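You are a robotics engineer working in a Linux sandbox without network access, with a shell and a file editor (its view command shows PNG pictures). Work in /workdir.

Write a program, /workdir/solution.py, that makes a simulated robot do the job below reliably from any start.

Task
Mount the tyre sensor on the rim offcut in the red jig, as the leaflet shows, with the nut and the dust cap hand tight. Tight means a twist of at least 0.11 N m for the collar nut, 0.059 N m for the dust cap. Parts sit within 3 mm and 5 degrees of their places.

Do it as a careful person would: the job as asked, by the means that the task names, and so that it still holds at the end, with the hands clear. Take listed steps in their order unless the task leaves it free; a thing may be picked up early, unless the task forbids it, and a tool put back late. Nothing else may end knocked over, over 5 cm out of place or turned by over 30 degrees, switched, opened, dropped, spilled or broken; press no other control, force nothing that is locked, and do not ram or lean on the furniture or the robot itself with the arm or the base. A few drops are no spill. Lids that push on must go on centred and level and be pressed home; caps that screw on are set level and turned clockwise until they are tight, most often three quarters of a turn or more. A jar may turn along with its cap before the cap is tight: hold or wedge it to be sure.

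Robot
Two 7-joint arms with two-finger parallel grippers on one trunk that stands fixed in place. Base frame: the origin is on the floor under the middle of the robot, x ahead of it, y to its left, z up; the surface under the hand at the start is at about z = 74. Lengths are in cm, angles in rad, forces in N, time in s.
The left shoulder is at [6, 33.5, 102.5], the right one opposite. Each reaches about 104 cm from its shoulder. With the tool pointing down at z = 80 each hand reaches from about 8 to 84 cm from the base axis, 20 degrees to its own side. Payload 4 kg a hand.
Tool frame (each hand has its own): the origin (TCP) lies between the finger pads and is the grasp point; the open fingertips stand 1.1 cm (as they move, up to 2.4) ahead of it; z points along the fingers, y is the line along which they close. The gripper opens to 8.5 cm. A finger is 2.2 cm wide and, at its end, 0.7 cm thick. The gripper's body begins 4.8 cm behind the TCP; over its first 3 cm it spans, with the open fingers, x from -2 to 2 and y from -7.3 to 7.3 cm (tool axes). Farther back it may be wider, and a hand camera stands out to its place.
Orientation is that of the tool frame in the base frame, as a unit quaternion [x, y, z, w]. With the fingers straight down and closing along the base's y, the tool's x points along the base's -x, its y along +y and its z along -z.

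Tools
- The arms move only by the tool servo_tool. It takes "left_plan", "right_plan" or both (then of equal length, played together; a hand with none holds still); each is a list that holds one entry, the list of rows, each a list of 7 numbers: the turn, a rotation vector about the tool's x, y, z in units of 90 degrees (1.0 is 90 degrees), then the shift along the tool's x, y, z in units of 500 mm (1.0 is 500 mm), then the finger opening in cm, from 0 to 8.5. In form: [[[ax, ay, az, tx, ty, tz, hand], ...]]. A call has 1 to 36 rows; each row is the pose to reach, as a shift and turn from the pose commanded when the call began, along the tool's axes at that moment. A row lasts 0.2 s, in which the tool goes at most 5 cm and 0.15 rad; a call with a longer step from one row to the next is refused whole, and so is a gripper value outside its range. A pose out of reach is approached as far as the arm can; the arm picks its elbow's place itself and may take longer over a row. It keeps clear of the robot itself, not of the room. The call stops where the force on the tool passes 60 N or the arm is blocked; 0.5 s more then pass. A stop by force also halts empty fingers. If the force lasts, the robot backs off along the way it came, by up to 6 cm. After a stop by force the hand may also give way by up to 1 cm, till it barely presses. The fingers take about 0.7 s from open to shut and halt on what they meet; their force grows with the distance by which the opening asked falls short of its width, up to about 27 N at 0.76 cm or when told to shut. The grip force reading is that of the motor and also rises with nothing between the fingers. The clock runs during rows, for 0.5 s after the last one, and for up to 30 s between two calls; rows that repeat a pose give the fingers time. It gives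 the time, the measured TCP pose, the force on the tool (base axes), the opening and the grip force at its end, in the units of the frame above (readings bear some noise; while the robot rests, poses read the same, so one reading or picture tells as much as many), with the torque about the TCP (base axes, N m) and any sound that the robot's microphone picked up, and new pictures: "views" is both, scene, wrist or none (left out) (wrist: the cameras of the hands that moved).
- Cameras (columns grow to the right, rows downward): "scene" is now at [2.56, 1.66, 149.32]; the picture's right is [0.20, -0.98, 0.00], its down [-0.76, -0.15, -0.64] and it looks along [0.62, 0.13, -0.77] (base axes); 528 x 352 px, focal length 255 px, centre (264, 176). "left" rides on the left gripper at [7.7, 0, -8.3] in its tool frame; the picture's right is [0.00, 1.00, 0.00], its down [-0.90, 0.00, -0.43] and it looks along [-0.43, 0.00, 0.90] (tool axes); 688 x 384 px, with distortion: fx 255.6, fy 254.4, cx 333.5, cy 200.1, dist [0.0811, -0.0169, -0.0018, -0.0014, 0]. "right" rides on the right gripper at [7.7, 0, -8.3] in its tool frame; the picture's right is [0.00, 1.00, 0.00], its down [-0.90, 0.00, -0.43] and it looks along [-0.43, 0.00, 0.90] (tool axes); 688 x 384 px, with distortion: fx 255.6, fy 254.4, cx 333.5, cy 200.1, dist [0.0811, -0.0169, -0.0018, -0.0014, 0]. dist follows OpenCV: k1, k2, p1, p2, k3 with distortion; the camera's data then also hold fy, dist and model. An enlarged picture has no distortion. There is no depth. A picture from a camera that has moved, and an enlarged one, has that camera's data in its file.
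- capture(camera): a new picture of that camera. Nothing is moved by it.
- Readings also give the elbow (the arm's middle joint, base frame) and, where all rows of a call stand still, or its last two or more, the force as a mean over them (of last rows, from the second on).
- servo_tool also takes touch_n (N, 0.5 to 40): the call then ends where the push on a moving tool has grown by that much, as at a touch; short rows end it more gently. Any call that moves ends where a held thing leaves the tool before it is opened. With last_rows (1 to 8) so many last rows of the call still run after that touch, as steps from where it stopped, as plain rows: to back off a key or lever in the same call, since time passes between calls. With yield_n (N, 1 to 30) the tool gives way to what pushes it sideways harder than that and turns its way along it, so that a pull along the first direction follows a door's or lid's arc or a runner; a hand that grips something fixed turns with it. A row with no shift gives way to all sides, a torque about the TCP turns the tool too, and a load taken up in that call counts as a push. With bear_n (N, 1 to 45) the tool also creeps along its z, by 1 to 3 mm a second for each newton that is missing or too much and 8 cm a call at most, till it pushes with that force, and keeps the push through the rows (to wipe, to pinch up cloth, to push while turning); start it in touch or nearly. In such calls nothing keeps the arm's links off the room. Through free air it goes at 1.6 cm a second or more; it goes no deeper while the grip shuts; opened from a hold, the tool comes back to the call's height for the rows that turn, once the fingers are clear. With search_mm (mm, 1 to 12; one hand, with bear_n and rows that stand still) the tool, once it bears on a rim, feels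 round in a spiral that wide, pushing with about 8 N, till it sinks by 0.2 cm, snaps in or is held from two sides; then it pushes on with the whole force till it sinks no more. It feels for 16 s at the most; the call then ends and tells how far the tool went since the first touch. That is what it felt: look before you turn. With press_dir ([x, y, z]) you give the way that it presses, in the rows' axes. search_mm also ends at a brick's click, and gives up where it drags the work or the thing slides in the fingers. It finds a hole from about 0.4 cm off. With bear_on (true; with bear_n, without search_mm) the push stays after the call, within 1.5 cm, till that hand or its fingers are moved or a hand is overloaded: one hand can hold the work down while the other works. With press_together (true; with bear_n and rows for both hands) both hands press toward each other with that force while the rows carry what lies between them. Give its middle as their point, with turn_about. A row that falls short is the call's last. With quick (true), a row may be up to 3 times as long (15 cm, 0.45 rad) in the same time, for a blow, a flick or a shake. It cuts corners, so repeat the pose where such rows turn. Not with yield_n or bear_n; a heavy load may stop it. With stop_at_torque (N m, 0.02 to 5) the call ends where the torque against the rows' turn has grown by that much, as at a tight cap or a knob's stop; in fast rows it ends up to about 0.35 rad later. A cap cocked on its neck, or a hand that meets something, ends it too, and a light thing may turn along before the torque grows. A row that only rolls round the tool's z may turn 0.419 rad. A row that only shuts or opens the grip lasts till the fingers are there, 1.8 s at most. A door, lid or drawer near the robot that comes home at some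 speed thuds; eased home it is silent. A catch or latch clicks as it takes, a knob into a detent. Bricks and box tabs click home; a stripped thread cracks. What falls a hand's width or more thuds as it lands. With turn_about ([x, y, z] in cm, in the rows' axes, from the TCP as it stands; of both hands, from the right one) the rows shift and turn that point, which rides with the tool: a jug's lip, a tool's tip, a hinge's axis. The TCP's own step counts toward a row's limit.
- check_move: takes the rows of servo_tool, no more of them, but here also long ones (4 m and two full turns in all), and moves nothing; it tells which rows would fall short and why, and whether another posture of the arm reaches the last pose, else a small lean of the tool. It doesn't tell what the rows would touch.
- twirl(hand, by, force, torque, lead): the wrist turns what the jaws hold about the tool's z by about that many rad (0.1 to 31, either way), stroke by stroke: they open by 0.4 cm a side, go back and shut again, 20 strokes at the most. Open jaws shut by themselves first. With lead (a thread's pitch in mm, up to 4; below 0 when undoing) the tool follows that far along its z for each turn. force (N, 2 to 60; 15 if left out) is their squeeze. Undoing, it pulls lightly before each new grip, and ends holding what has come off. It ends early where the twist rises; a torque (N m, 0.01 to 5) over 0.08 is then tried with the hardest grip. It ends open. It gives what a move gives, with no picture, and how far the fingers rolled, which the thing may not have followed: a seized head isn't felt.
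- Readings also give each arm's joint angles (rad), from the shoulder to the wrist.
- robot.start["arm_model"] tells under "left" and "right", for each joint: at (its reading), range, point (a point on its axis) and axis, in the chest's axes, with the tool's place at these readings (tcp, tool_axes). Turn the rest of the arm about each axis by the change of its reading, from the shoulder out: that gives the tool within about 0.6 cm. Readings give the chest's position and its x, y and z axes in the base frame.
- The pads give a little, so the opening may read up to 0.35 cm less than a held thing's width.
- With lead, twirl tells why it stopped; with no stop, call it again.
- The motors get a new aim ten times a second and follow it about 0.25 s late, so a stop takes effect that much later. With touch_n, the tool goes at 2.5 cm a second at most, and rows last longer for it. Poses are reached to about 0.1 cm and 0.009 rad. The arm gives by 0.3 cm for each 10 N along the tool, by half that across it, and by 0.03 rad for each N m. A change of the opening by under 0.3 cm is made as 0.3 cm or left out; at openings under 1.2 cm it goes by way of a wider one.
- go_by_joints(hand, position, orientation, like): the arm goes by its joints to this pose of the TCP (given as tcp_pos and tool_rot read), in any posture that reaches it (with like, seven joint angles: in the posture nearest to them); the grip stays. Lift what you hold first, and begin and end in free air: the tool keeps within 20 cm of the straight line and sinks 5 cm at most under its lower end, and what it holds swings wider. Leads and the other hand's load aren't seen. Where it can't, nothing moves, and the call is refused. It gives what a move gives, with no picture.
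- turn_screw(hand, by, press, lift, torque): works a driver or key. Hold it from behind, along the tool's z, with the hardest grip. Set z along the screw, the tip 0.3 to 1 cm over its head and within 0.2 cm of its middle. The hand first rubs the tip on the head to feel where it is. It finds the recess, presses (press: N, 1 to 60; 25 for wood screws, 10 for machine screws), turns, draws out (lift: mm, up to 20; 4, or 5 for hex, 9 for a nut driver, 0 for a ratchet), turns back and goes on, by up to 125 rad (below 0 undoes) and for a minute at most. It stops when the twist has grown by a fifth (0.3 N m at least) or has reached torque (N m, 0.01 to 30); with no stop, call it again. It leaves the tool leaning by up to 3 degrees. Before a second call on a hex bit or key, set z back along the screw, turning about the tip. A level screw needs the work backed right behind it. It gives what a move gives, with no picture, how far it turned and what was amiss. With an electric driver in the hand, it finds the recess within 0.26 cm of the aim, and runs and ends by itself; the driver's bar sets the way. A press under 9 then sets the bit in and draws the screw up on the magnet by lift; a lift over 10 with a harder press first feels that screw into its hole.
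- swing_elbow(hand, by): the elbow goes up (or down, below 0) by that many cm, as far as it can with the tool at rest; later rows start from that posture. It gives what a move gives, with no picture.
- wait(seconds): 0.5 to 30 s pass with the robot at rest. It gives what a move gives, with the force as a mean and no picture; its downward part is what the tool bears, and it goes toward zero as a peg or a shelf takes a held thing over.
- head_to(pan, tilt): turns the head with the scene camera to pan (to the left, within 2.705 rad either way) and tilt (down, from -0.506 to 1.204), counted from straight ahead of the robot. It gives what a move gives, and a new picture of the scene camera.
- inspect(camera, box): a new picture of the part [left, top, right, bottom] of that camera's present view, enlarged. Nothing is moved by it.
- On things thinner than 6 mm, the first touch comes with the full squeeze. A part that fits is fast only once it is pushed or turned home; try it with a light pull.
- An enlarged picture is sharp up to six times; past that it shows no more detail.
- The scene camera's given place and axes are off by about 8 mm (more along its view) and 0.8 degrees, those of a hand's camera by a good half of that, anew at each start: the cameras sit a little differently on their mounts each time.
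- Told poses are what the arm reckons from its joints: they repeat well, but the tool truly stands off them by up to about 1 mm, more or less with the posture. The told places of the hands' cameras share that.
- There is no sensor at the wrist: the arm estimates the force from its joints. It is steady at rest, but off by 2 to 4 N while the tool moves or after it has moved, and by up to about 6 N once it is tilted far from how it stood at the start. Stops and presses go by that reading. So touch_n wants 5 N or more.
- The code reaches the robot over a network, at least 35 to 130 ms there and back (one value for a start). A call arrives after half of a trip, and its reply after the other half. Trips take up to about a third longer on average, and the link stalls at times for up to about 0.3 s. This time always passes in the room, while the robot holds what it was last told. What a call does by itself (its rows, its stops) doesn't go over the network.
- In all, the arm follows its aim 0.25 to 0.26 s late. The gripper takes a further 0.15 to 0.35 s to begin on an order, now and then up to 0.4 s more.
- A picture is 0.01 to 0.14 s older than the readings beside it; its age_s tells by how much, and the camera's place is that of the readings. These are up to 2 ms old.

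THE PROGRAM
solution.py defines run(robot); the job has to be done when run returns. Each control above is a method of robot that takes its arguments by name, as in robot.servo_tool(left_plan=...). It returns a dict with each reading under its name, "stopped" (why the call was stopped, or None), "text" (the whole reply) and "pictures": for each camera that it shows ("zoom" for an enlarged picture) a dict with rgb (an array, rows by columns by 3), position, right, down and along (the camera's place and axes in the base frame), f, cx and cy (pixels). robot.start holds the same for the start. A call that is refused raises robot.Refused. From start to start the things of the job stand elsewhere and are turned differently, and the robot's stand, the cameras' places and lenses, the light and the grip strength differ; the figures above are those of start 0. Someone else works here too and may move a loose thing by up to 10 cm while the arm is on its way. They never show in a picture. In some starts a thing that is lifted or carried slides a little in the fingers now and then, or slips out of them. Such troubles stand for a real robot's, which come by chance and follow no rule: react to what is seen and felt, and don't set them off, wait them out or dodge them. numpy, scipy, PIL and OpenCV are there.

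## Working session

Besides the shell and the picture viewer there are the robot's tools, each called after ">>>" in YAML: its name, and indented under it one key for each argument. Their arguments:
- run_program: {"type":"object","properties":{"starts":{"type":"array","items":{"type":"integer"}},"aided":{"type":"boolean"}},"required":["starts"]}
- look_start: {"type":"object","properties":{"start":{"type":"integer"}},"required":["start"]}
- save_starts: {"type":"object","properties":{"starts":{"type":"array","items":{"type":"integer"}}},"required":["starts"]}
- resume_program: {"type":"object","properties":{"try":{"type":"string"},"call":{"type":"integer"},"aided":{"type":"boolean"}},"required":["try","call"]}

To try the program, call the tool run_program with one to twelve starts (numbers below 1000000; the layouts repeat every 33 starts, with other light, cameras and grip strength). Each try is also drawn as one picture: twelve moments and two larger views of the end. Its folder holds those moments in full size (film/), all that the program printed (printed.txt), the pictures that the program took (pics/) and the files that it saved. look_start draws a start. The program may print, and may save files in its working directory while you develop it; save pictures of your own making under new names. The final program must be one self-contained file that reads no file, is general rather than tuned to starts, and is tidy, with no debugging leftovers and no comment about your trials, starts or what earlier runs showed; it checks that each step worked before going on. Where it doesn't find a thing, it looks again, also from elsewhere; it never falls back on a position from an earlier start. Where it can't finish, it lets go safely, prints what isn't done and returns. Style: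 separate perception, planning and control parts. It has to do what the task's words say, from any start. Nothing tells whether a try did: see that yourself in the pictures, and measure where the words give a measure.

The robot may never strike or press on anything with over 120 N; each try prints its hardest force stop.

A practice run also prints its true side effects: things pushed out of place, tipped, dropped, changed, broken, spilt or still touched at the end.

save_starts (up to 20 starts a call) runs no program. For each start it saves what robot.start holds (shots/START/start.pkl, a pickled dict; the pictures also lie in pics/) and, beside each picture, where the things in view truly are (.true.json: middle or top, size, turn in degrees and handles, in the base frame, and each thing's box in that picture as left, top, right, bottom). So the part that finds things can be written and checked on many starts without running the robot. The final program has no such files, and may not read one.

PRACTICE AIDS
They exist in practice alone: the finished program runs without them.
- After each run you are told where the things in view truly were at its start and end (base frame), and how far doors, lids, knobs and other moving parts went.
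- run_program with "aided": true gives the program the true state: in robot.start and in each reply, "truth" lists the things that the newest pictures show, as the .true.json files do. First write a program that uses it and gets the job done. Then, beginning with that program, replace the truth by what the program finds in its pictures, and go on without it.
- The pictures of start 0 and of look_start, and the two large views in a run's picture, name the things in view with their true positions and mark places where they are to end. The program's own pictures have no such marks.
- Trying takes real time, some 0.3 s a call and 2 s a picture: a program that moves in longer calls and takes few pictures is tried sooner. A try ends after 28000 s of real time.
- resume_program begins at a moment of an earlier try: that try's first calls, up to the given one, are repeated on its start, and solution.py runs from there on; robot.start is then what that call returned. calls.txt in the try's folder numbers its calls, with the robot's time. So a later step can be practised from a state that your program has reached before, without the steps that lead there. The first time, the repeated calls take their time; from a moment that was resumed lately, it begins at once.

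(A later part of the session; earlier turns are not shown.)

View /workdir/pics/m.png

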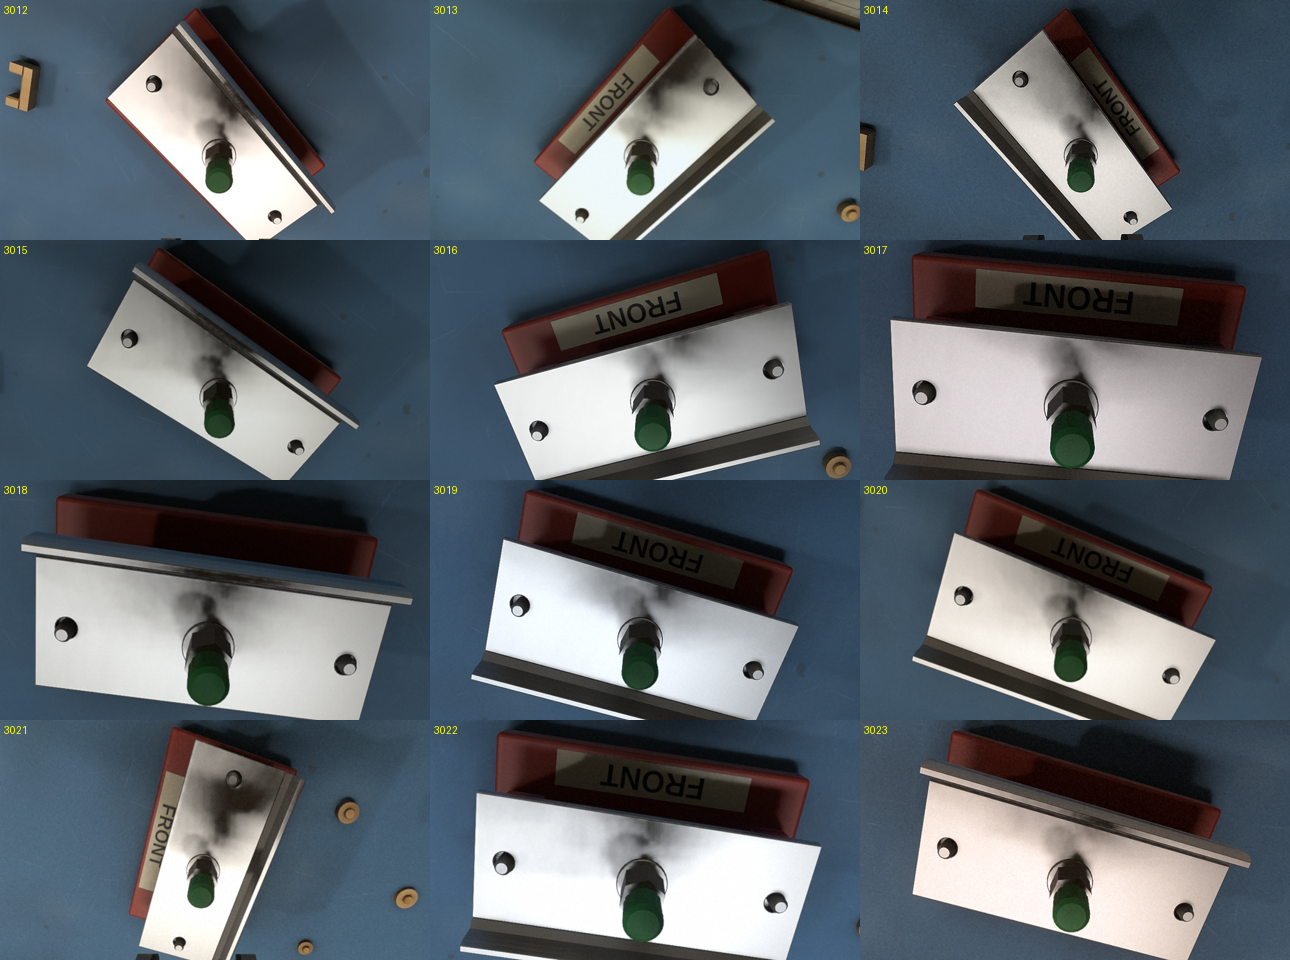

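>>> run_program:
  starts: [2028,2029,3024,3025,3026,3027,3028,3029,3030,3031,3032,3033]

```text
start 2028: the program ran to its end; ended at 559 s after 187 calls; force stops 0; side effects: none; picture: runs/080_start2028/film.png
truly, at the start (base frame, cm): valve jig middle [60.4, 13.4, 78.3], turned -77.0 degrees; upright tyre sensor middle [60.0, 29.0, 78.7], turned -90.0 degrees; sealing grommet middle [68.0, -7.0, 76.3], turned -90.0 degrees; wheel rim offcut middle [70.9, 31.0, 76.9], turned -90.0 degrees; collar nut middle [63.0, -14.0, 76.4], turned -90.0 degrees; dust cap middle [50.1, 20.4, 75.9], turned -127.0 degrees; blue parts board middle [63.0, 9.0, 75.1], turned -90.0 degrees
truly, at the end (base frame, cm): valve jig middle [60.4, 13.4, 78.3], turned -77.0 degrees; upright tyre sensor middle [60.4, 13.4, 80.5], turned -78.0 degrees; sealing grommet middle [60.4, 13.4, 80.5], turned -117.0 degrees; wheel rim offcut middle [60.8, 13.5, 81.4], turned -78.0 degrees; collar nut middle [60.4, 13.4, 81.8], turned -94.0 degrees; dust cap middle [60.4, 13.4, 83.9], turned -124.0 degrees; blue parts board middle [63.0, 9.0, 75.1], turned -90.0 degrees; valve mount leaflet middle [89.8, 9.0, 87.3], turned -90.0 degrees

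start 2029: the program ran to its end; ended at 655 s after 231 calls; force stops 0; side effects: none; picture: runs/080_start2029/film.png
truly, at the start (base frame, cm): valve jig middle [68.8, 11.9, 78.3], turned 96.0 degrees; upright tyre sensor middle [65.0, 34.0, 78.7], turned -90.0 degrees; sealing grommet middle [73.0, -2.0, 76.3], turned -90.0 degrees; wheel rim offcut middle [75.9, 36.0, 76.9], turned -90.0 degrees; collar nut middle [68.0, -9.0, 76.4], turned -90.0 degrees; dust cap middle [53.0, 4.0, 75.9], turned -47.0 degrees; blue parts board middle [68.0, 14.0, 75.1], turned -90.0 degrees
truly, at the end (base frame, cm): valve jig middle [68.8, 11.9, 78.3], turned 95.0 degrees; upright tyre sensor middle [68.8, 12.0, 80.5], turned -85.0 degrees; sealing grommet middle [68.9, 12.0, 80.5], turned -159.0 degrees; wheel rim offcut middle [68.4, 12.0, 81.4], turned 95.0 degrees; collar nut middle [68.8, 12.0, 81.8], turned -91.0 degrees; dust cap middle [68.8, 12.0, 83.9], turned -31.0 degrees; blue parts board middle [68.0, 14.0, 75.1], turned -90.0 degrees; valve mount leaflet middle [94.9, 25.5, 87.3], turned -90.0 degrees

start 3024: the program ran to its end; ended at 623 s after 212 calls; force stops 0; side effects: none; picture: runs/080_start3024/film.png
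truly, at the start (base frame, cm): valve jig middle [66.4, 5.2, 78.3], turned 49.0 degrees; upright tyre sensor middle [60.0, 19.0, 78.7], turned -90.0 degrees; sealing grommet middle [68.0, -17.0, 76.3], turned -90.0 degrees; wheel rim offcut middle [70.9, 21.0, 76.9], turned -90.0 degrees; collar nut middle [63.0, -24.0, 76.4], turned -90.0 degrees; dust cap middle [53.8, -3.3, 75.9], turned 178.0 degrees; blue parts board middle [63.0, -1.0, 75.1], turned -90.0 degrees
truly, at the end (base frame, cm): valve jig middle [66.4, 5.2, 78.3], turned 49.0 degrees; upright tyre sensor middle [66.4, 5.2, 80.5], turned 48.0 degrees; wheel rim offcut middle [66.1, 5.5, 81.4], turned 48.0 degrees; collar nut middle [66.4, 5.2, 81.8], turned -104.0 degrees; dust cap middle [66.4, 5.2, 83.9], turned 158.0 degrees; blue parts board middle [63.0, -1.0, 75.1], turned -90.0 degrees; valve mount leaflet middle [89.8, -1.0, 87.3], turned -90.0 degrees

start 3025: the program ran to its end; ended at 566 s after 184 calls; force stops 0; side effects: none; picture: runs/080_start3025/film.png
truly, at the start (base frame, cm): valve jig middle [70.1, 5.7, 78.3], turned -63.0 degrees; upright tyre sensor middle [65.0, 24.0, 78.7], turned -90.0 degrees; sealing grommet middle [73.0, -12.0, 76.3], turned -90.0 degrees; wheel rim offcut middle [75.9, 26.0, 76.9], turned -90.0 degrees; collar nut middle [79.4, -18.4, 76.0], turned 14.0 degrees; dust cap middle [55.0, 0.6, 75.9], turned -118.0 degrees
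truly, at the end (base frame, cm): valve jig middle [70.1, 5.7, 78.3], turned -63.0 degrees; upright tyre sensor middle [70.1, 5.7, 80.5], turned -64.0 degrees; sealing grommet middle [70.1, 5.7, 80.5], turned -104.0 degrees; wheel rim offcut middle [70.5, 5.9, 81.4], turned -64.0 degrees; collar nut middle [70.1, 5.7, 81.8], turned -47.0 degrees; dust cap middle [70.1, 5.7, 83.9], turned -99.0 degrees; blue parts board middle [68.0, 4.0, 75.1], turned -90.0 degrees; valve mount leaflet middle [94.8, 4.0, 87.3], turned -90.0 degrees

start 3026: the program ran to its end; ended at 649 s after 215 calls; force stops 0; side effects: none; picture: runs/080_start3026/film.png
truly, at the start (base frame, cm): valve jig middle [62.9, 11.8, 78.3], turned -131.0 degrees; upright tyre sensor middle [60.0, 29.0, 78.7], turned -90.0 degrees; sealing grommet middle [68.0, -7.0, 76.3], turned -90.0 degrees; wheel rim offcut middle [70.9, 31.0, 76.9], turned -90.0 degrees; collar nut middle [73.1, -13.6, 76.0], turned 156.0 degrees; dust cap middle [50.8, 6.1, 75.9], turned -103.0 degrees; blue parts board middle [63.0, 9.0, 75.1], turned -90.0 degrees
truly, at the end (base frame, cm): valve jig middle [62.9, 11.8, 78.3], turned -132.0 degrees; upright tyre sensor middle [62.9, 11.8, 80.5], turned 48.0 degrees; sealing grommet middle [62.9, 11.8, 80.5], turned 11.0 degrees; wheel rim offcut middle [63.2, 11.5, 81.4], turned -132.0 degrees; collar nut middle [62.9, 11.8, 81.8], turned 126.0 degrees; dust cap middle [62.9, 11.8, 83.9], turned -88.0 degrees; blue parts board middle [63.0, 9.0, 75.1], turned -90.0 degrees; valve mount leaflet middle [89.8, 9.0, 87.3], turned -90.0 degrees

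start 3027: the program ran to its end; ended at 566 s after 184 calls; force stops 0; side effects: none; picture: runs/080_start3027/film.png
truly, at the start (base frame, cm): valve jig middle [65.8, 8.6, 78.3], turned -75.0 degrees; upright tyre sensor middle [65.0, 34.0, 78.7], turned -90.0 degrees; wheel rim offcut middle [75.9, 36.0, 76.9], turned -90.0 degrees; collar nut middle [68.0, -9.0, 76.4], turned -90.0 degrees; dust cap middle [57.7, 5.5, 75.9], turned 109.0 degrees
truly, at the end (base frame, cm): valve jig middle [65.8, 8.6, 78.3], turned -75.0 degrees; upright tyre sensor middle [65.8, 8.6, 80.5], turned -76.0 degrees; sealing grommet middle [65.8, 8.6, 80.5], turned -134.0 degrees; wheel rim offcut middle [66.2, 8.7, 81.4], turned -75.0 degrees; collar nut middle [65.8, 8.6, 81.8], turned -92.0 degrees; dust cap middle [65.8, 8.6, 83.9], turned 98.0 degrees; blue parts board middle [68.0, 14.0, 75.1], turned -90.0 degrees; valve mount leaflet middle [94.8, 14.0, 87.3], turned -90.0 degrees

start 3028: the program ran to its end; ended at 578 s after 185 calls; force stops 0; side effects: none; picture: runs/080_start3028/film.png
truly, at the start (base frame, cm): valve jig middle [67.1, 7.9, 78.3], turned 13.0 degrees; upright tyre sensor middle [65.0, 34.0, 78.7], turned -90.0 degrees; wheel rim offcut middle [75.9, 36.0, 76.9], turned -90.0 degrees; collar nut middle [68.0, -9.0, 76.4], turned -90.0 degrees; dust cap middle [55.0, 13.1, 75.9], turned -21.0 degrees; blue parts board middle [68.0, 14.0, 75.1], turned -90.0 degrees
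truly, at the end (base frame, cm): valve jig middle [67.1, 7.9, 78.3], turned 13.0 degrees; upright tyre sensor middle [67.1, 7.9, 80.5], turned 12.0 degrees; sealing grommet middle [67.1, 7.9, 80.5], turned -46.0 degrees; wheel rim offcut middle [67.0, 8.3, 81.4], turned 13.0 degrees; collar nut middle [67.1, 7.9, 81.8], turned -104.0 degrees; dust cap middle [67.0, 7.9, 83.9], turned -25.0 degrees; blue parts board middle [68.0, 14.0, 75.1], turned -90.0 degrees; valve mount leaflet middle [94.8, 14.0, 87.3], turned -90.0 degrees

start 3029: the program ran to its end; ended at 628 s after 200 calls; force stops 0; side effects: none; picture: runs/080_start3029/film.png
truly, at the start (base frame, cm): valve jig middle [72.0, -2.0, 78.3], turned -3.0 degrees; upright tyre sensor middle [60.0, 19.0, 78.7], turned -90.0 degrees; sealing grommet middle [68.0, -17.0, 76.3], turned -90.0 degrees; wheel rim offcut middle [70.9, 21.0, 76.9], turned -90.0 degrees; collar nut middle [59.0, -23.8, 76.0], turned -19.0 degrees; dust cap middle [51.6, -9.7, 75.9], turned -34.0 degrees; blue parts board middle [63.0, -1.0, 75.1], turned -90.0 degrees; valve mount leaflet middle [89.8, -1.0, 87.3], turned -90.0 degrees
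truly, at the end (base frame, cm): valve jig middle [71.3, -1.4, 78.3], turned -4.0 degrees; upright tyre sensor middle [71.3, -1.4, 80.5], turned -4.0 degrees; sealing grommet middle [71.3, -1.4, 80.5], turned -30.0 degrees; wheel rim offcut middle [71.3, -1.0, 81.4], turned -4.0 degrees; collar nut middle [71.3, -1.4, 81.8], turned -40.0 degrees; dust cap middle [71.3, -1.4, 83.9], turned -20.0 degrees; blue parts board middle [63.0, -1.0, 75.1], turned -90.0 degrees; valve mount leaflet middle [89.8, -1.0, 87.3], turned -90.0 degrees

start 3030: the program ran to its end; ended at 583 s after 187 calls; force stops 0; side effects: none; picture: runs/080_start3030/film.png
truly, at the start (base frame, cm): valve jig middle [72.1, 10.8, 78.3], turned 148.0 degrees; upright tyre sensor middle [65.0, 34.0, 78.7], turned -90.0 degrees; sealing grommet middle [73.0, -2.0, 76.3], turned -90.0 degrees; wheel rim offcut middle [75.9, 36.0, 76.9], turned -90.0 degrees; collar nut middle [72.9, -8.9, 76.0], turned 177.0 degrees; dust cap middle [60.9, 24.0, 75.9], turned 45.0 degrees; blue parts board middle [68.0, 14.0, 75.1], turned -90.0 degrees
truly, at the end (base frame, cm): valve jig middle [72.1, 10.8, 78.3], turned 148.0 degrees; upright tyre sensor middle [72.1, 10.8, 80.5], turned -33.0 degrees; sealing grommet middle [72.1, 10.8, 80.5], turned -90.0 degrees; wheel rim offcut middle [71.9, 10.4, 81.4], turned 148.0 degrees; collar nut middle [72.1, 10.7, 81.8], turned 130.0 degrees; dust cap middle [72.1, 10.7, 83.9], turned 31.0 degrees; blue parts board middle [68.0, 14.0, 75.1], turned -90.0 degrees; valve mount leaflet middle [94.8, 14.0, 87.3], turned -90.0 degrees

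start 3031: the program ran to its end; ended at 583 s after 190 calls; force stops 0; side effects: none; picture: runs/080_start3031/film.png
truly, at the start (base frame, cm): valve jig middle [70.8, 16.3, 78.3], turned -77.0 degrees; upright tyre sensor middle [60.0, 34.0, 78.7], turned -90.0 degrees; sealing grommet middle [68.0, -2.0, 76.3], turned -90.0 degrees; wheel rim offcut middle [70.9, 36.0, 76.9], turned -90.0 degrees; collar nut middle [63.0, -9.0, 76.4], turned -90.0 degrees; dust cap middle [48.2, 4.4, 75.9], turned 39.0 degrees; blue parts board middle [63.0, 14.0, 75.1], turned -90.0 degrees
truly, at the end (base frame, cm): valve jig middle [70.8, 16.3, 78.3], turned -77.0 degrees; upright tyre sensor middle [70.9, 16.4, 80.5], turned -77.0 degrees; sealing grommet middle [70.9, 16.3, 80.5], turned -113.0 degrees; wheel rim offcut middle [71.2, 16.4, 81.4], turned -77.0 degrees; collar nut middle [70.9, 16.4, 81.8], turned -87.0 degrees; dust cap middle [70.9, 16.4, 83.9], turned 59.0 degrees; valve mount leaflet middle [89.8, 14.0, 87.3], turned -90.0 degrees; blue parts board middle [63.0, 14.0, 75.1], turned -90.0 degrees

start 3032: the program ran to its end; ended at 582 s after 190 calls; force stops 0; side effects: none; picture: runs/080_start3032/film.png
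truly, at the start (base frame, cm): valve jig middle [62.1, 3.9, 78.3], turned 119.0 degrees; upright tyre sensor middle [60.0, 29.0, 78.7], turned -90.0 degrees; sealing grommet middle [68.0, -7.0, 76.3], turned -90.0 degrees; wheel rim offcut middle [70.9, 31.0, 76.9], turned -90.0 degrees; collar nut middle [59.2, -7.9, 76.0], turned -60.0 degrees; dust cap middle [50.2, 15.0, 75.9], turned 31.0 degrees; blue parts board middle [63.0, 9.0, 75.1], turned -90.0 degrees
truly, at the end (base frame, cm): valve jig middle [62.1, 3.9, 78.3], turned 119.0 degrees; upright tyre sensor middle [62.1, 4.0, 80.5], turned -62.0 degrees; sealing grommet middle [62.1, 4.0, 80.5], turned -102.0 degrees; wheel rim offcut middle [61.7, 3.8, 81.4], turned 118.0 degrees; collar nut middle [62.1, 4.0, 81.8], turned -94.0 degrees; dust cap middle [62.1, 4.0, 83.9], turned 34.0 degrees; blue parts board middle [63.0, 9.0, 75.1], turned -90.0 degrees; valve mount leaflet middle [89.8, 9.0, 87.3], turned -90.0 degrees

start 3033: the program ran to its end; ended at 667 s after 232 calls; force stops 0; side effects: none; picture: runs/080_start3033/film.png
truly, at the start (base frame, cm): valve jig middle [67.9, 16.2, 78.3], turned 89.0 degrees; upright tyre sensor middle [60.0, 29.0, 78.7], turned -90.0 degrees; sealing grommet middle [68.0, -7.0, 76.3], turned -90.0 degrees; wheel rim offcut middle [70.9, 31.0, 76.9], turned -90.0 degrees; collar nut middle [63.0, -14.0, 76.4], turned -90.0 degrees; dust cap middle [53.3, -4.9, 75.9], turned 173.0 degrees; blue parts board middle [63.0, 9.0, 75.1], turned -90.0 degrees
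truly, at the end (base frame, cm): valve jig middle [67.8, 16.2, 78.3], turned 90.0 degrees; upright tyre sensor middle [67.8, 16.2, 80.5], turned -91.0 degrees; wheel rim offcut middle [67.4, 16.3, 81.4], turned 89.0 degrees; collar nut middle [67.8, 16.2, 81.8], turned -99.0 degrees; dust cap middle [67.8, 16.2, 83.9], turned -160.0 degrees; blue parts board middle [63.0, 9.0, 75.1], turned -90.0 degrees; valve mount leaflet middle [89.8, 9.0, 87.3], turned -90.0 degrees
```

```bash
cd /workdir; cmp solution.py runs/080_start3033/solution.py && echo same; for d in runs/080_*; do echo "$d: printed $(wc -c < $d/printed.txt) calls $(wc -l < $d/calls.txt) captures at: $(grep capture $d/calls.txt | awk '{printf "%s(%ss) ",$1,$2}') twirls $(grep -c twirl $d/calls.txt) first: $(grep twirl $d/calls.txt | head -1 | awk '{print $1,$2}') zooms before: $(awk '/twirl/{exit} /inspect/{n++} END{print n}' $d/calls.txt) all $(grep -c inspect $d/calls.txt)"; done; rm -f pics/m.png; python3 - <<'E'
import glob
from PIL import Image, ImageDraw
ims=[]
for d in sorted(glob.glob('runs/080_*')):
    fs=sorted(glob.glob(d+'/pics/*.png'))
    im=Image.open(fs[-2]).convert('RGB').resize((430,240))
    ImageDraw.Draw(im).text((4,4),d[-4:],fill=(255,255,0))
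    ims.append(im)
M=Image.new('RGB',(430*3,240*4))
for i,im in enumerate(ims): M.paste(im,(430*(i%3),240*(i//3)))
M.save('pics/m.png')
E
```

```text
same
runs/080_start2028: printed 0 calls 187 captures at: 4(14.2s)  twirls 6 first: 124 255.7 zooms before: 50 all 66
runs/080_start2029: printed 0 calls 231 captures at: 4(14.1s)  twirls 6 first: 172 342.4 zooms before: 54 all 69
runs/080_start3024: printed 0 calls 212 captures at: 4(14.1s) 165(465.9s)  twirls 6 first: 130 289.9 zooms before: 50 all 77
runs/080_start3025: printed 0 calls 184 captures at: 4(7.6s)  twirls 6 first: 124 261.4 zooms before: 50 all 65
runs/080_start3026: printed 0 calls 215 captures at: 4(14.2s)  twirls 6 first: 153 329.8 zooms before: 50 all 65
runs/080_start3027: printed 0 calls 184 captures at: 4(7.4s)  twirls 5 first: 126 262.8 zooms before: 51 all 67
runs/080_start3028: printed 0 calls 185 captures at: 4(13.7s)  twirls 6 first: 126 272.7 zooms before: 51 all 66
runs/080_start3029: printed 0 calls 200 captures at: 4(13.9s)  twirls 6 first: 133 299.8 zooms before: 52 all 69
runs/080_start3030: printed 0 calls 187 captures at: 4(13.6s)  twirls 6 first: 126 273.9 zooms before: 51 all 66
runs/080_start3031: printed 0 calls 190 captures at: 4(14.9s)  twirls 6 first: 131 277.0 zooms before: 51 all 66
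runs/080_start3032: printed 0 calls 190 captures at: 4(13.7s)  twirls 5 first: 134 284.3 zooms before: 52 all 67
runs/080_start3033: printed 0 calls 232 captures at: 4(14.4s) 187(512.2s)  twirls 6 first: 152 335.9 zooms before: 50 all 76
```

View /workdir/pics/m.png

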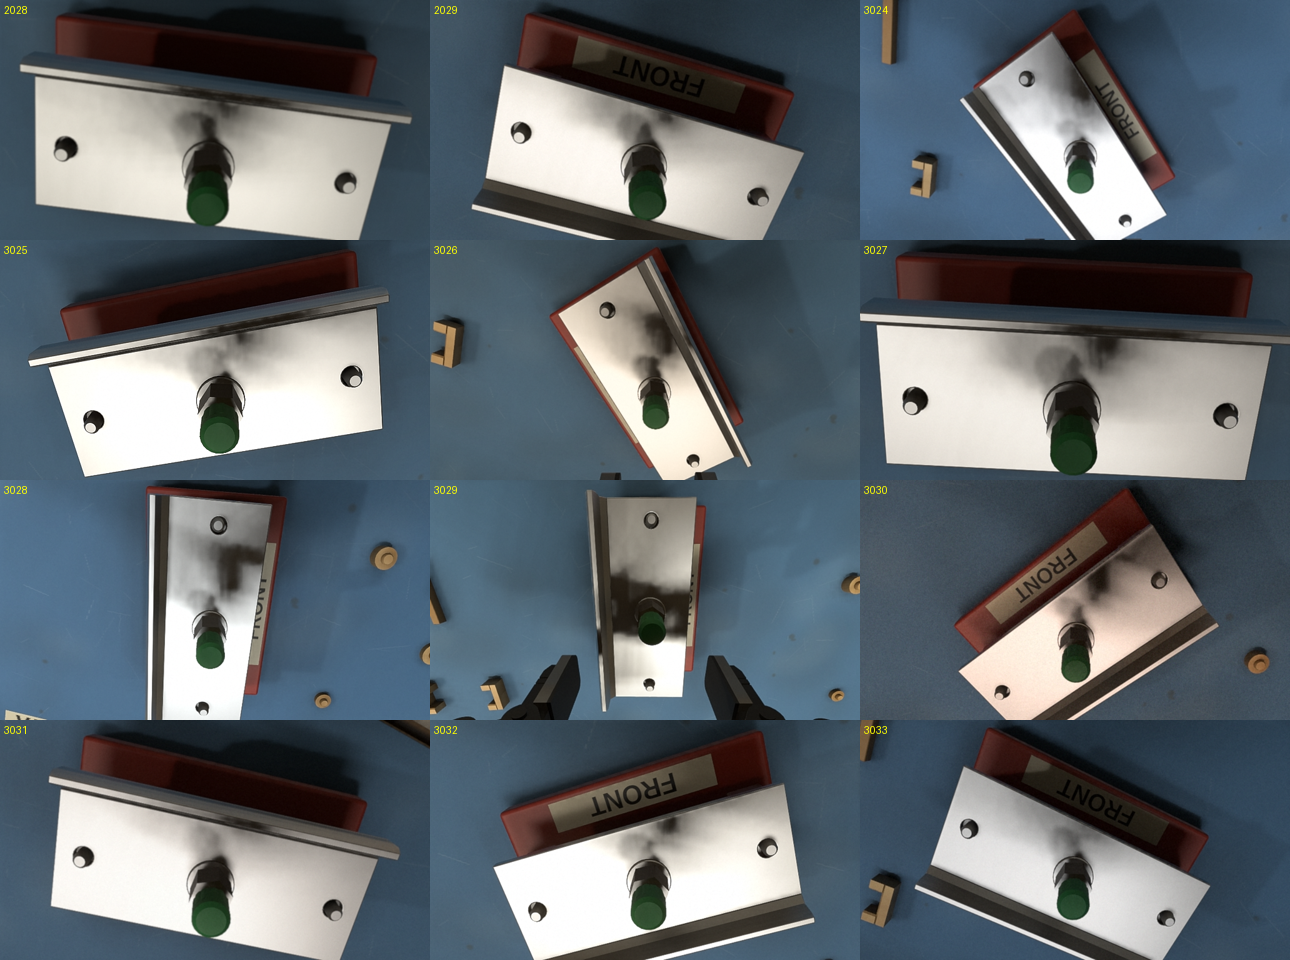

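```bash
cd /workdir && rm -f pics/m.png; python3 - <<'E'
from PIL import Image, ImageDraw
import glob
rows=[]
for d in ('079_start3012','079_start3013','079_start3020','079_start3022','080_start3024','080_start3033','078_start3009'):
    fs=sorted(glob.glob(f'runs/{d}/pics/*.png'))
    idx=[k for k,f in enumerate(fs) if f.endswith('_left.png')][2:]
    for i in idx:
        nxt=[k for k in range(i+1,len(fs))]
        rows.append((d[-4:],[fs[i-3],fs[i-2],fs[i-1],fs[i],fs[min(i+7,len(fs)-1)]]))
W,H=260,145
M=Image.new('RGB',(W*5,H*len(rows)))
for r,(s,fl) in enumerate(rows):
    for c,f in enumerate(fl):
        im=Image.open(f).convert('RGB').resize((W,H))
        ImageDraw.Draw(im).text((4,4),s+' '+f.split('/')[-1][:-4],fill=(255,255,0))
        M.paste(im,(W*c,H*r))
M.save('pics/m.png')
E
for s in 080_start3027 080_start3032; do grep twirl runs/$s/calls.txt | tr '\n' ';'; echo; done
```

```text
126 262.8 s twirl;128 322.3 s twirl;130 388.9 s twirl;168 507.1 s twirl;170 547.4 s twirl;
134 284.3 s twirl;136 344.3 s twirl;138 410.4 s twirl;174 522.8 s twirl;176 563.2 s twirl;
```

View /workdir/pics/m.png

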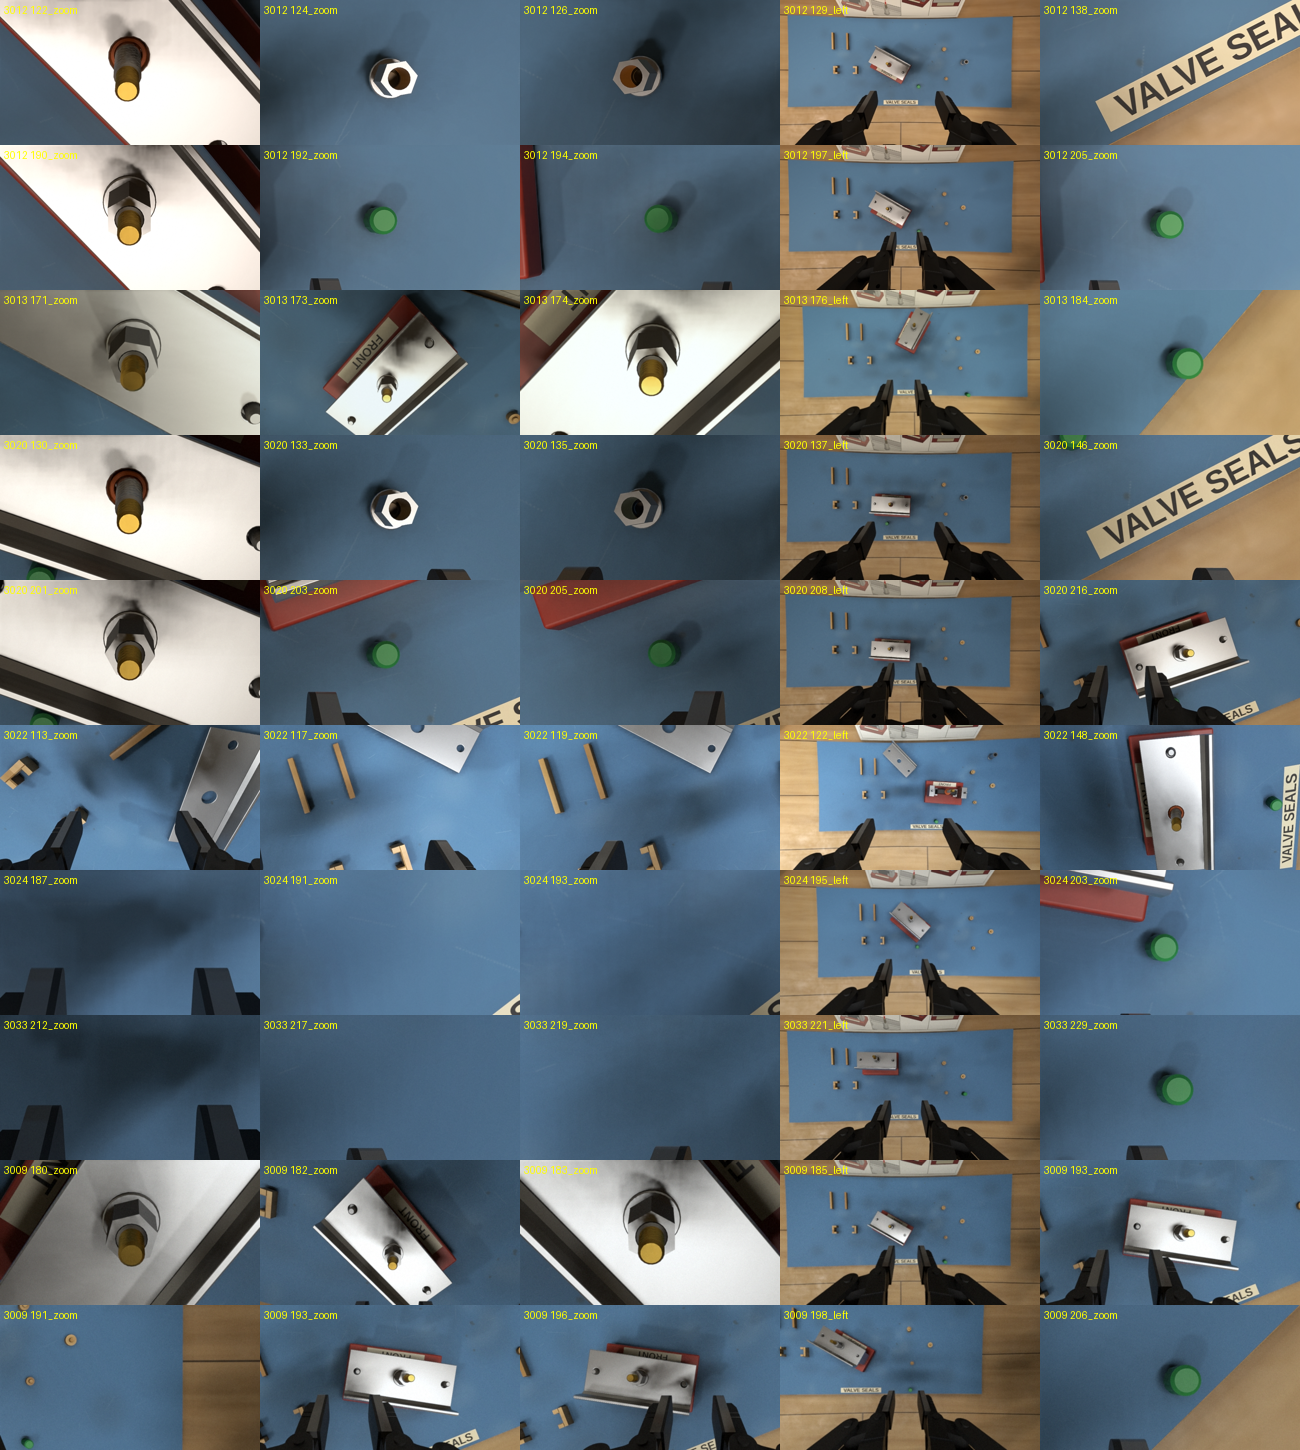

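```bash
cd /workdir && cmp solution.py final_v3.py && cmp solution.py runs/080_start3033/solution.py && echo "final file is the one that was tried"; grep -nE "open\(|pickle|json|truth|DBG|sleep" solution.py; awk 'length>120' solution.py | wc -l
```

```text
final file is the one that was tried
0
```

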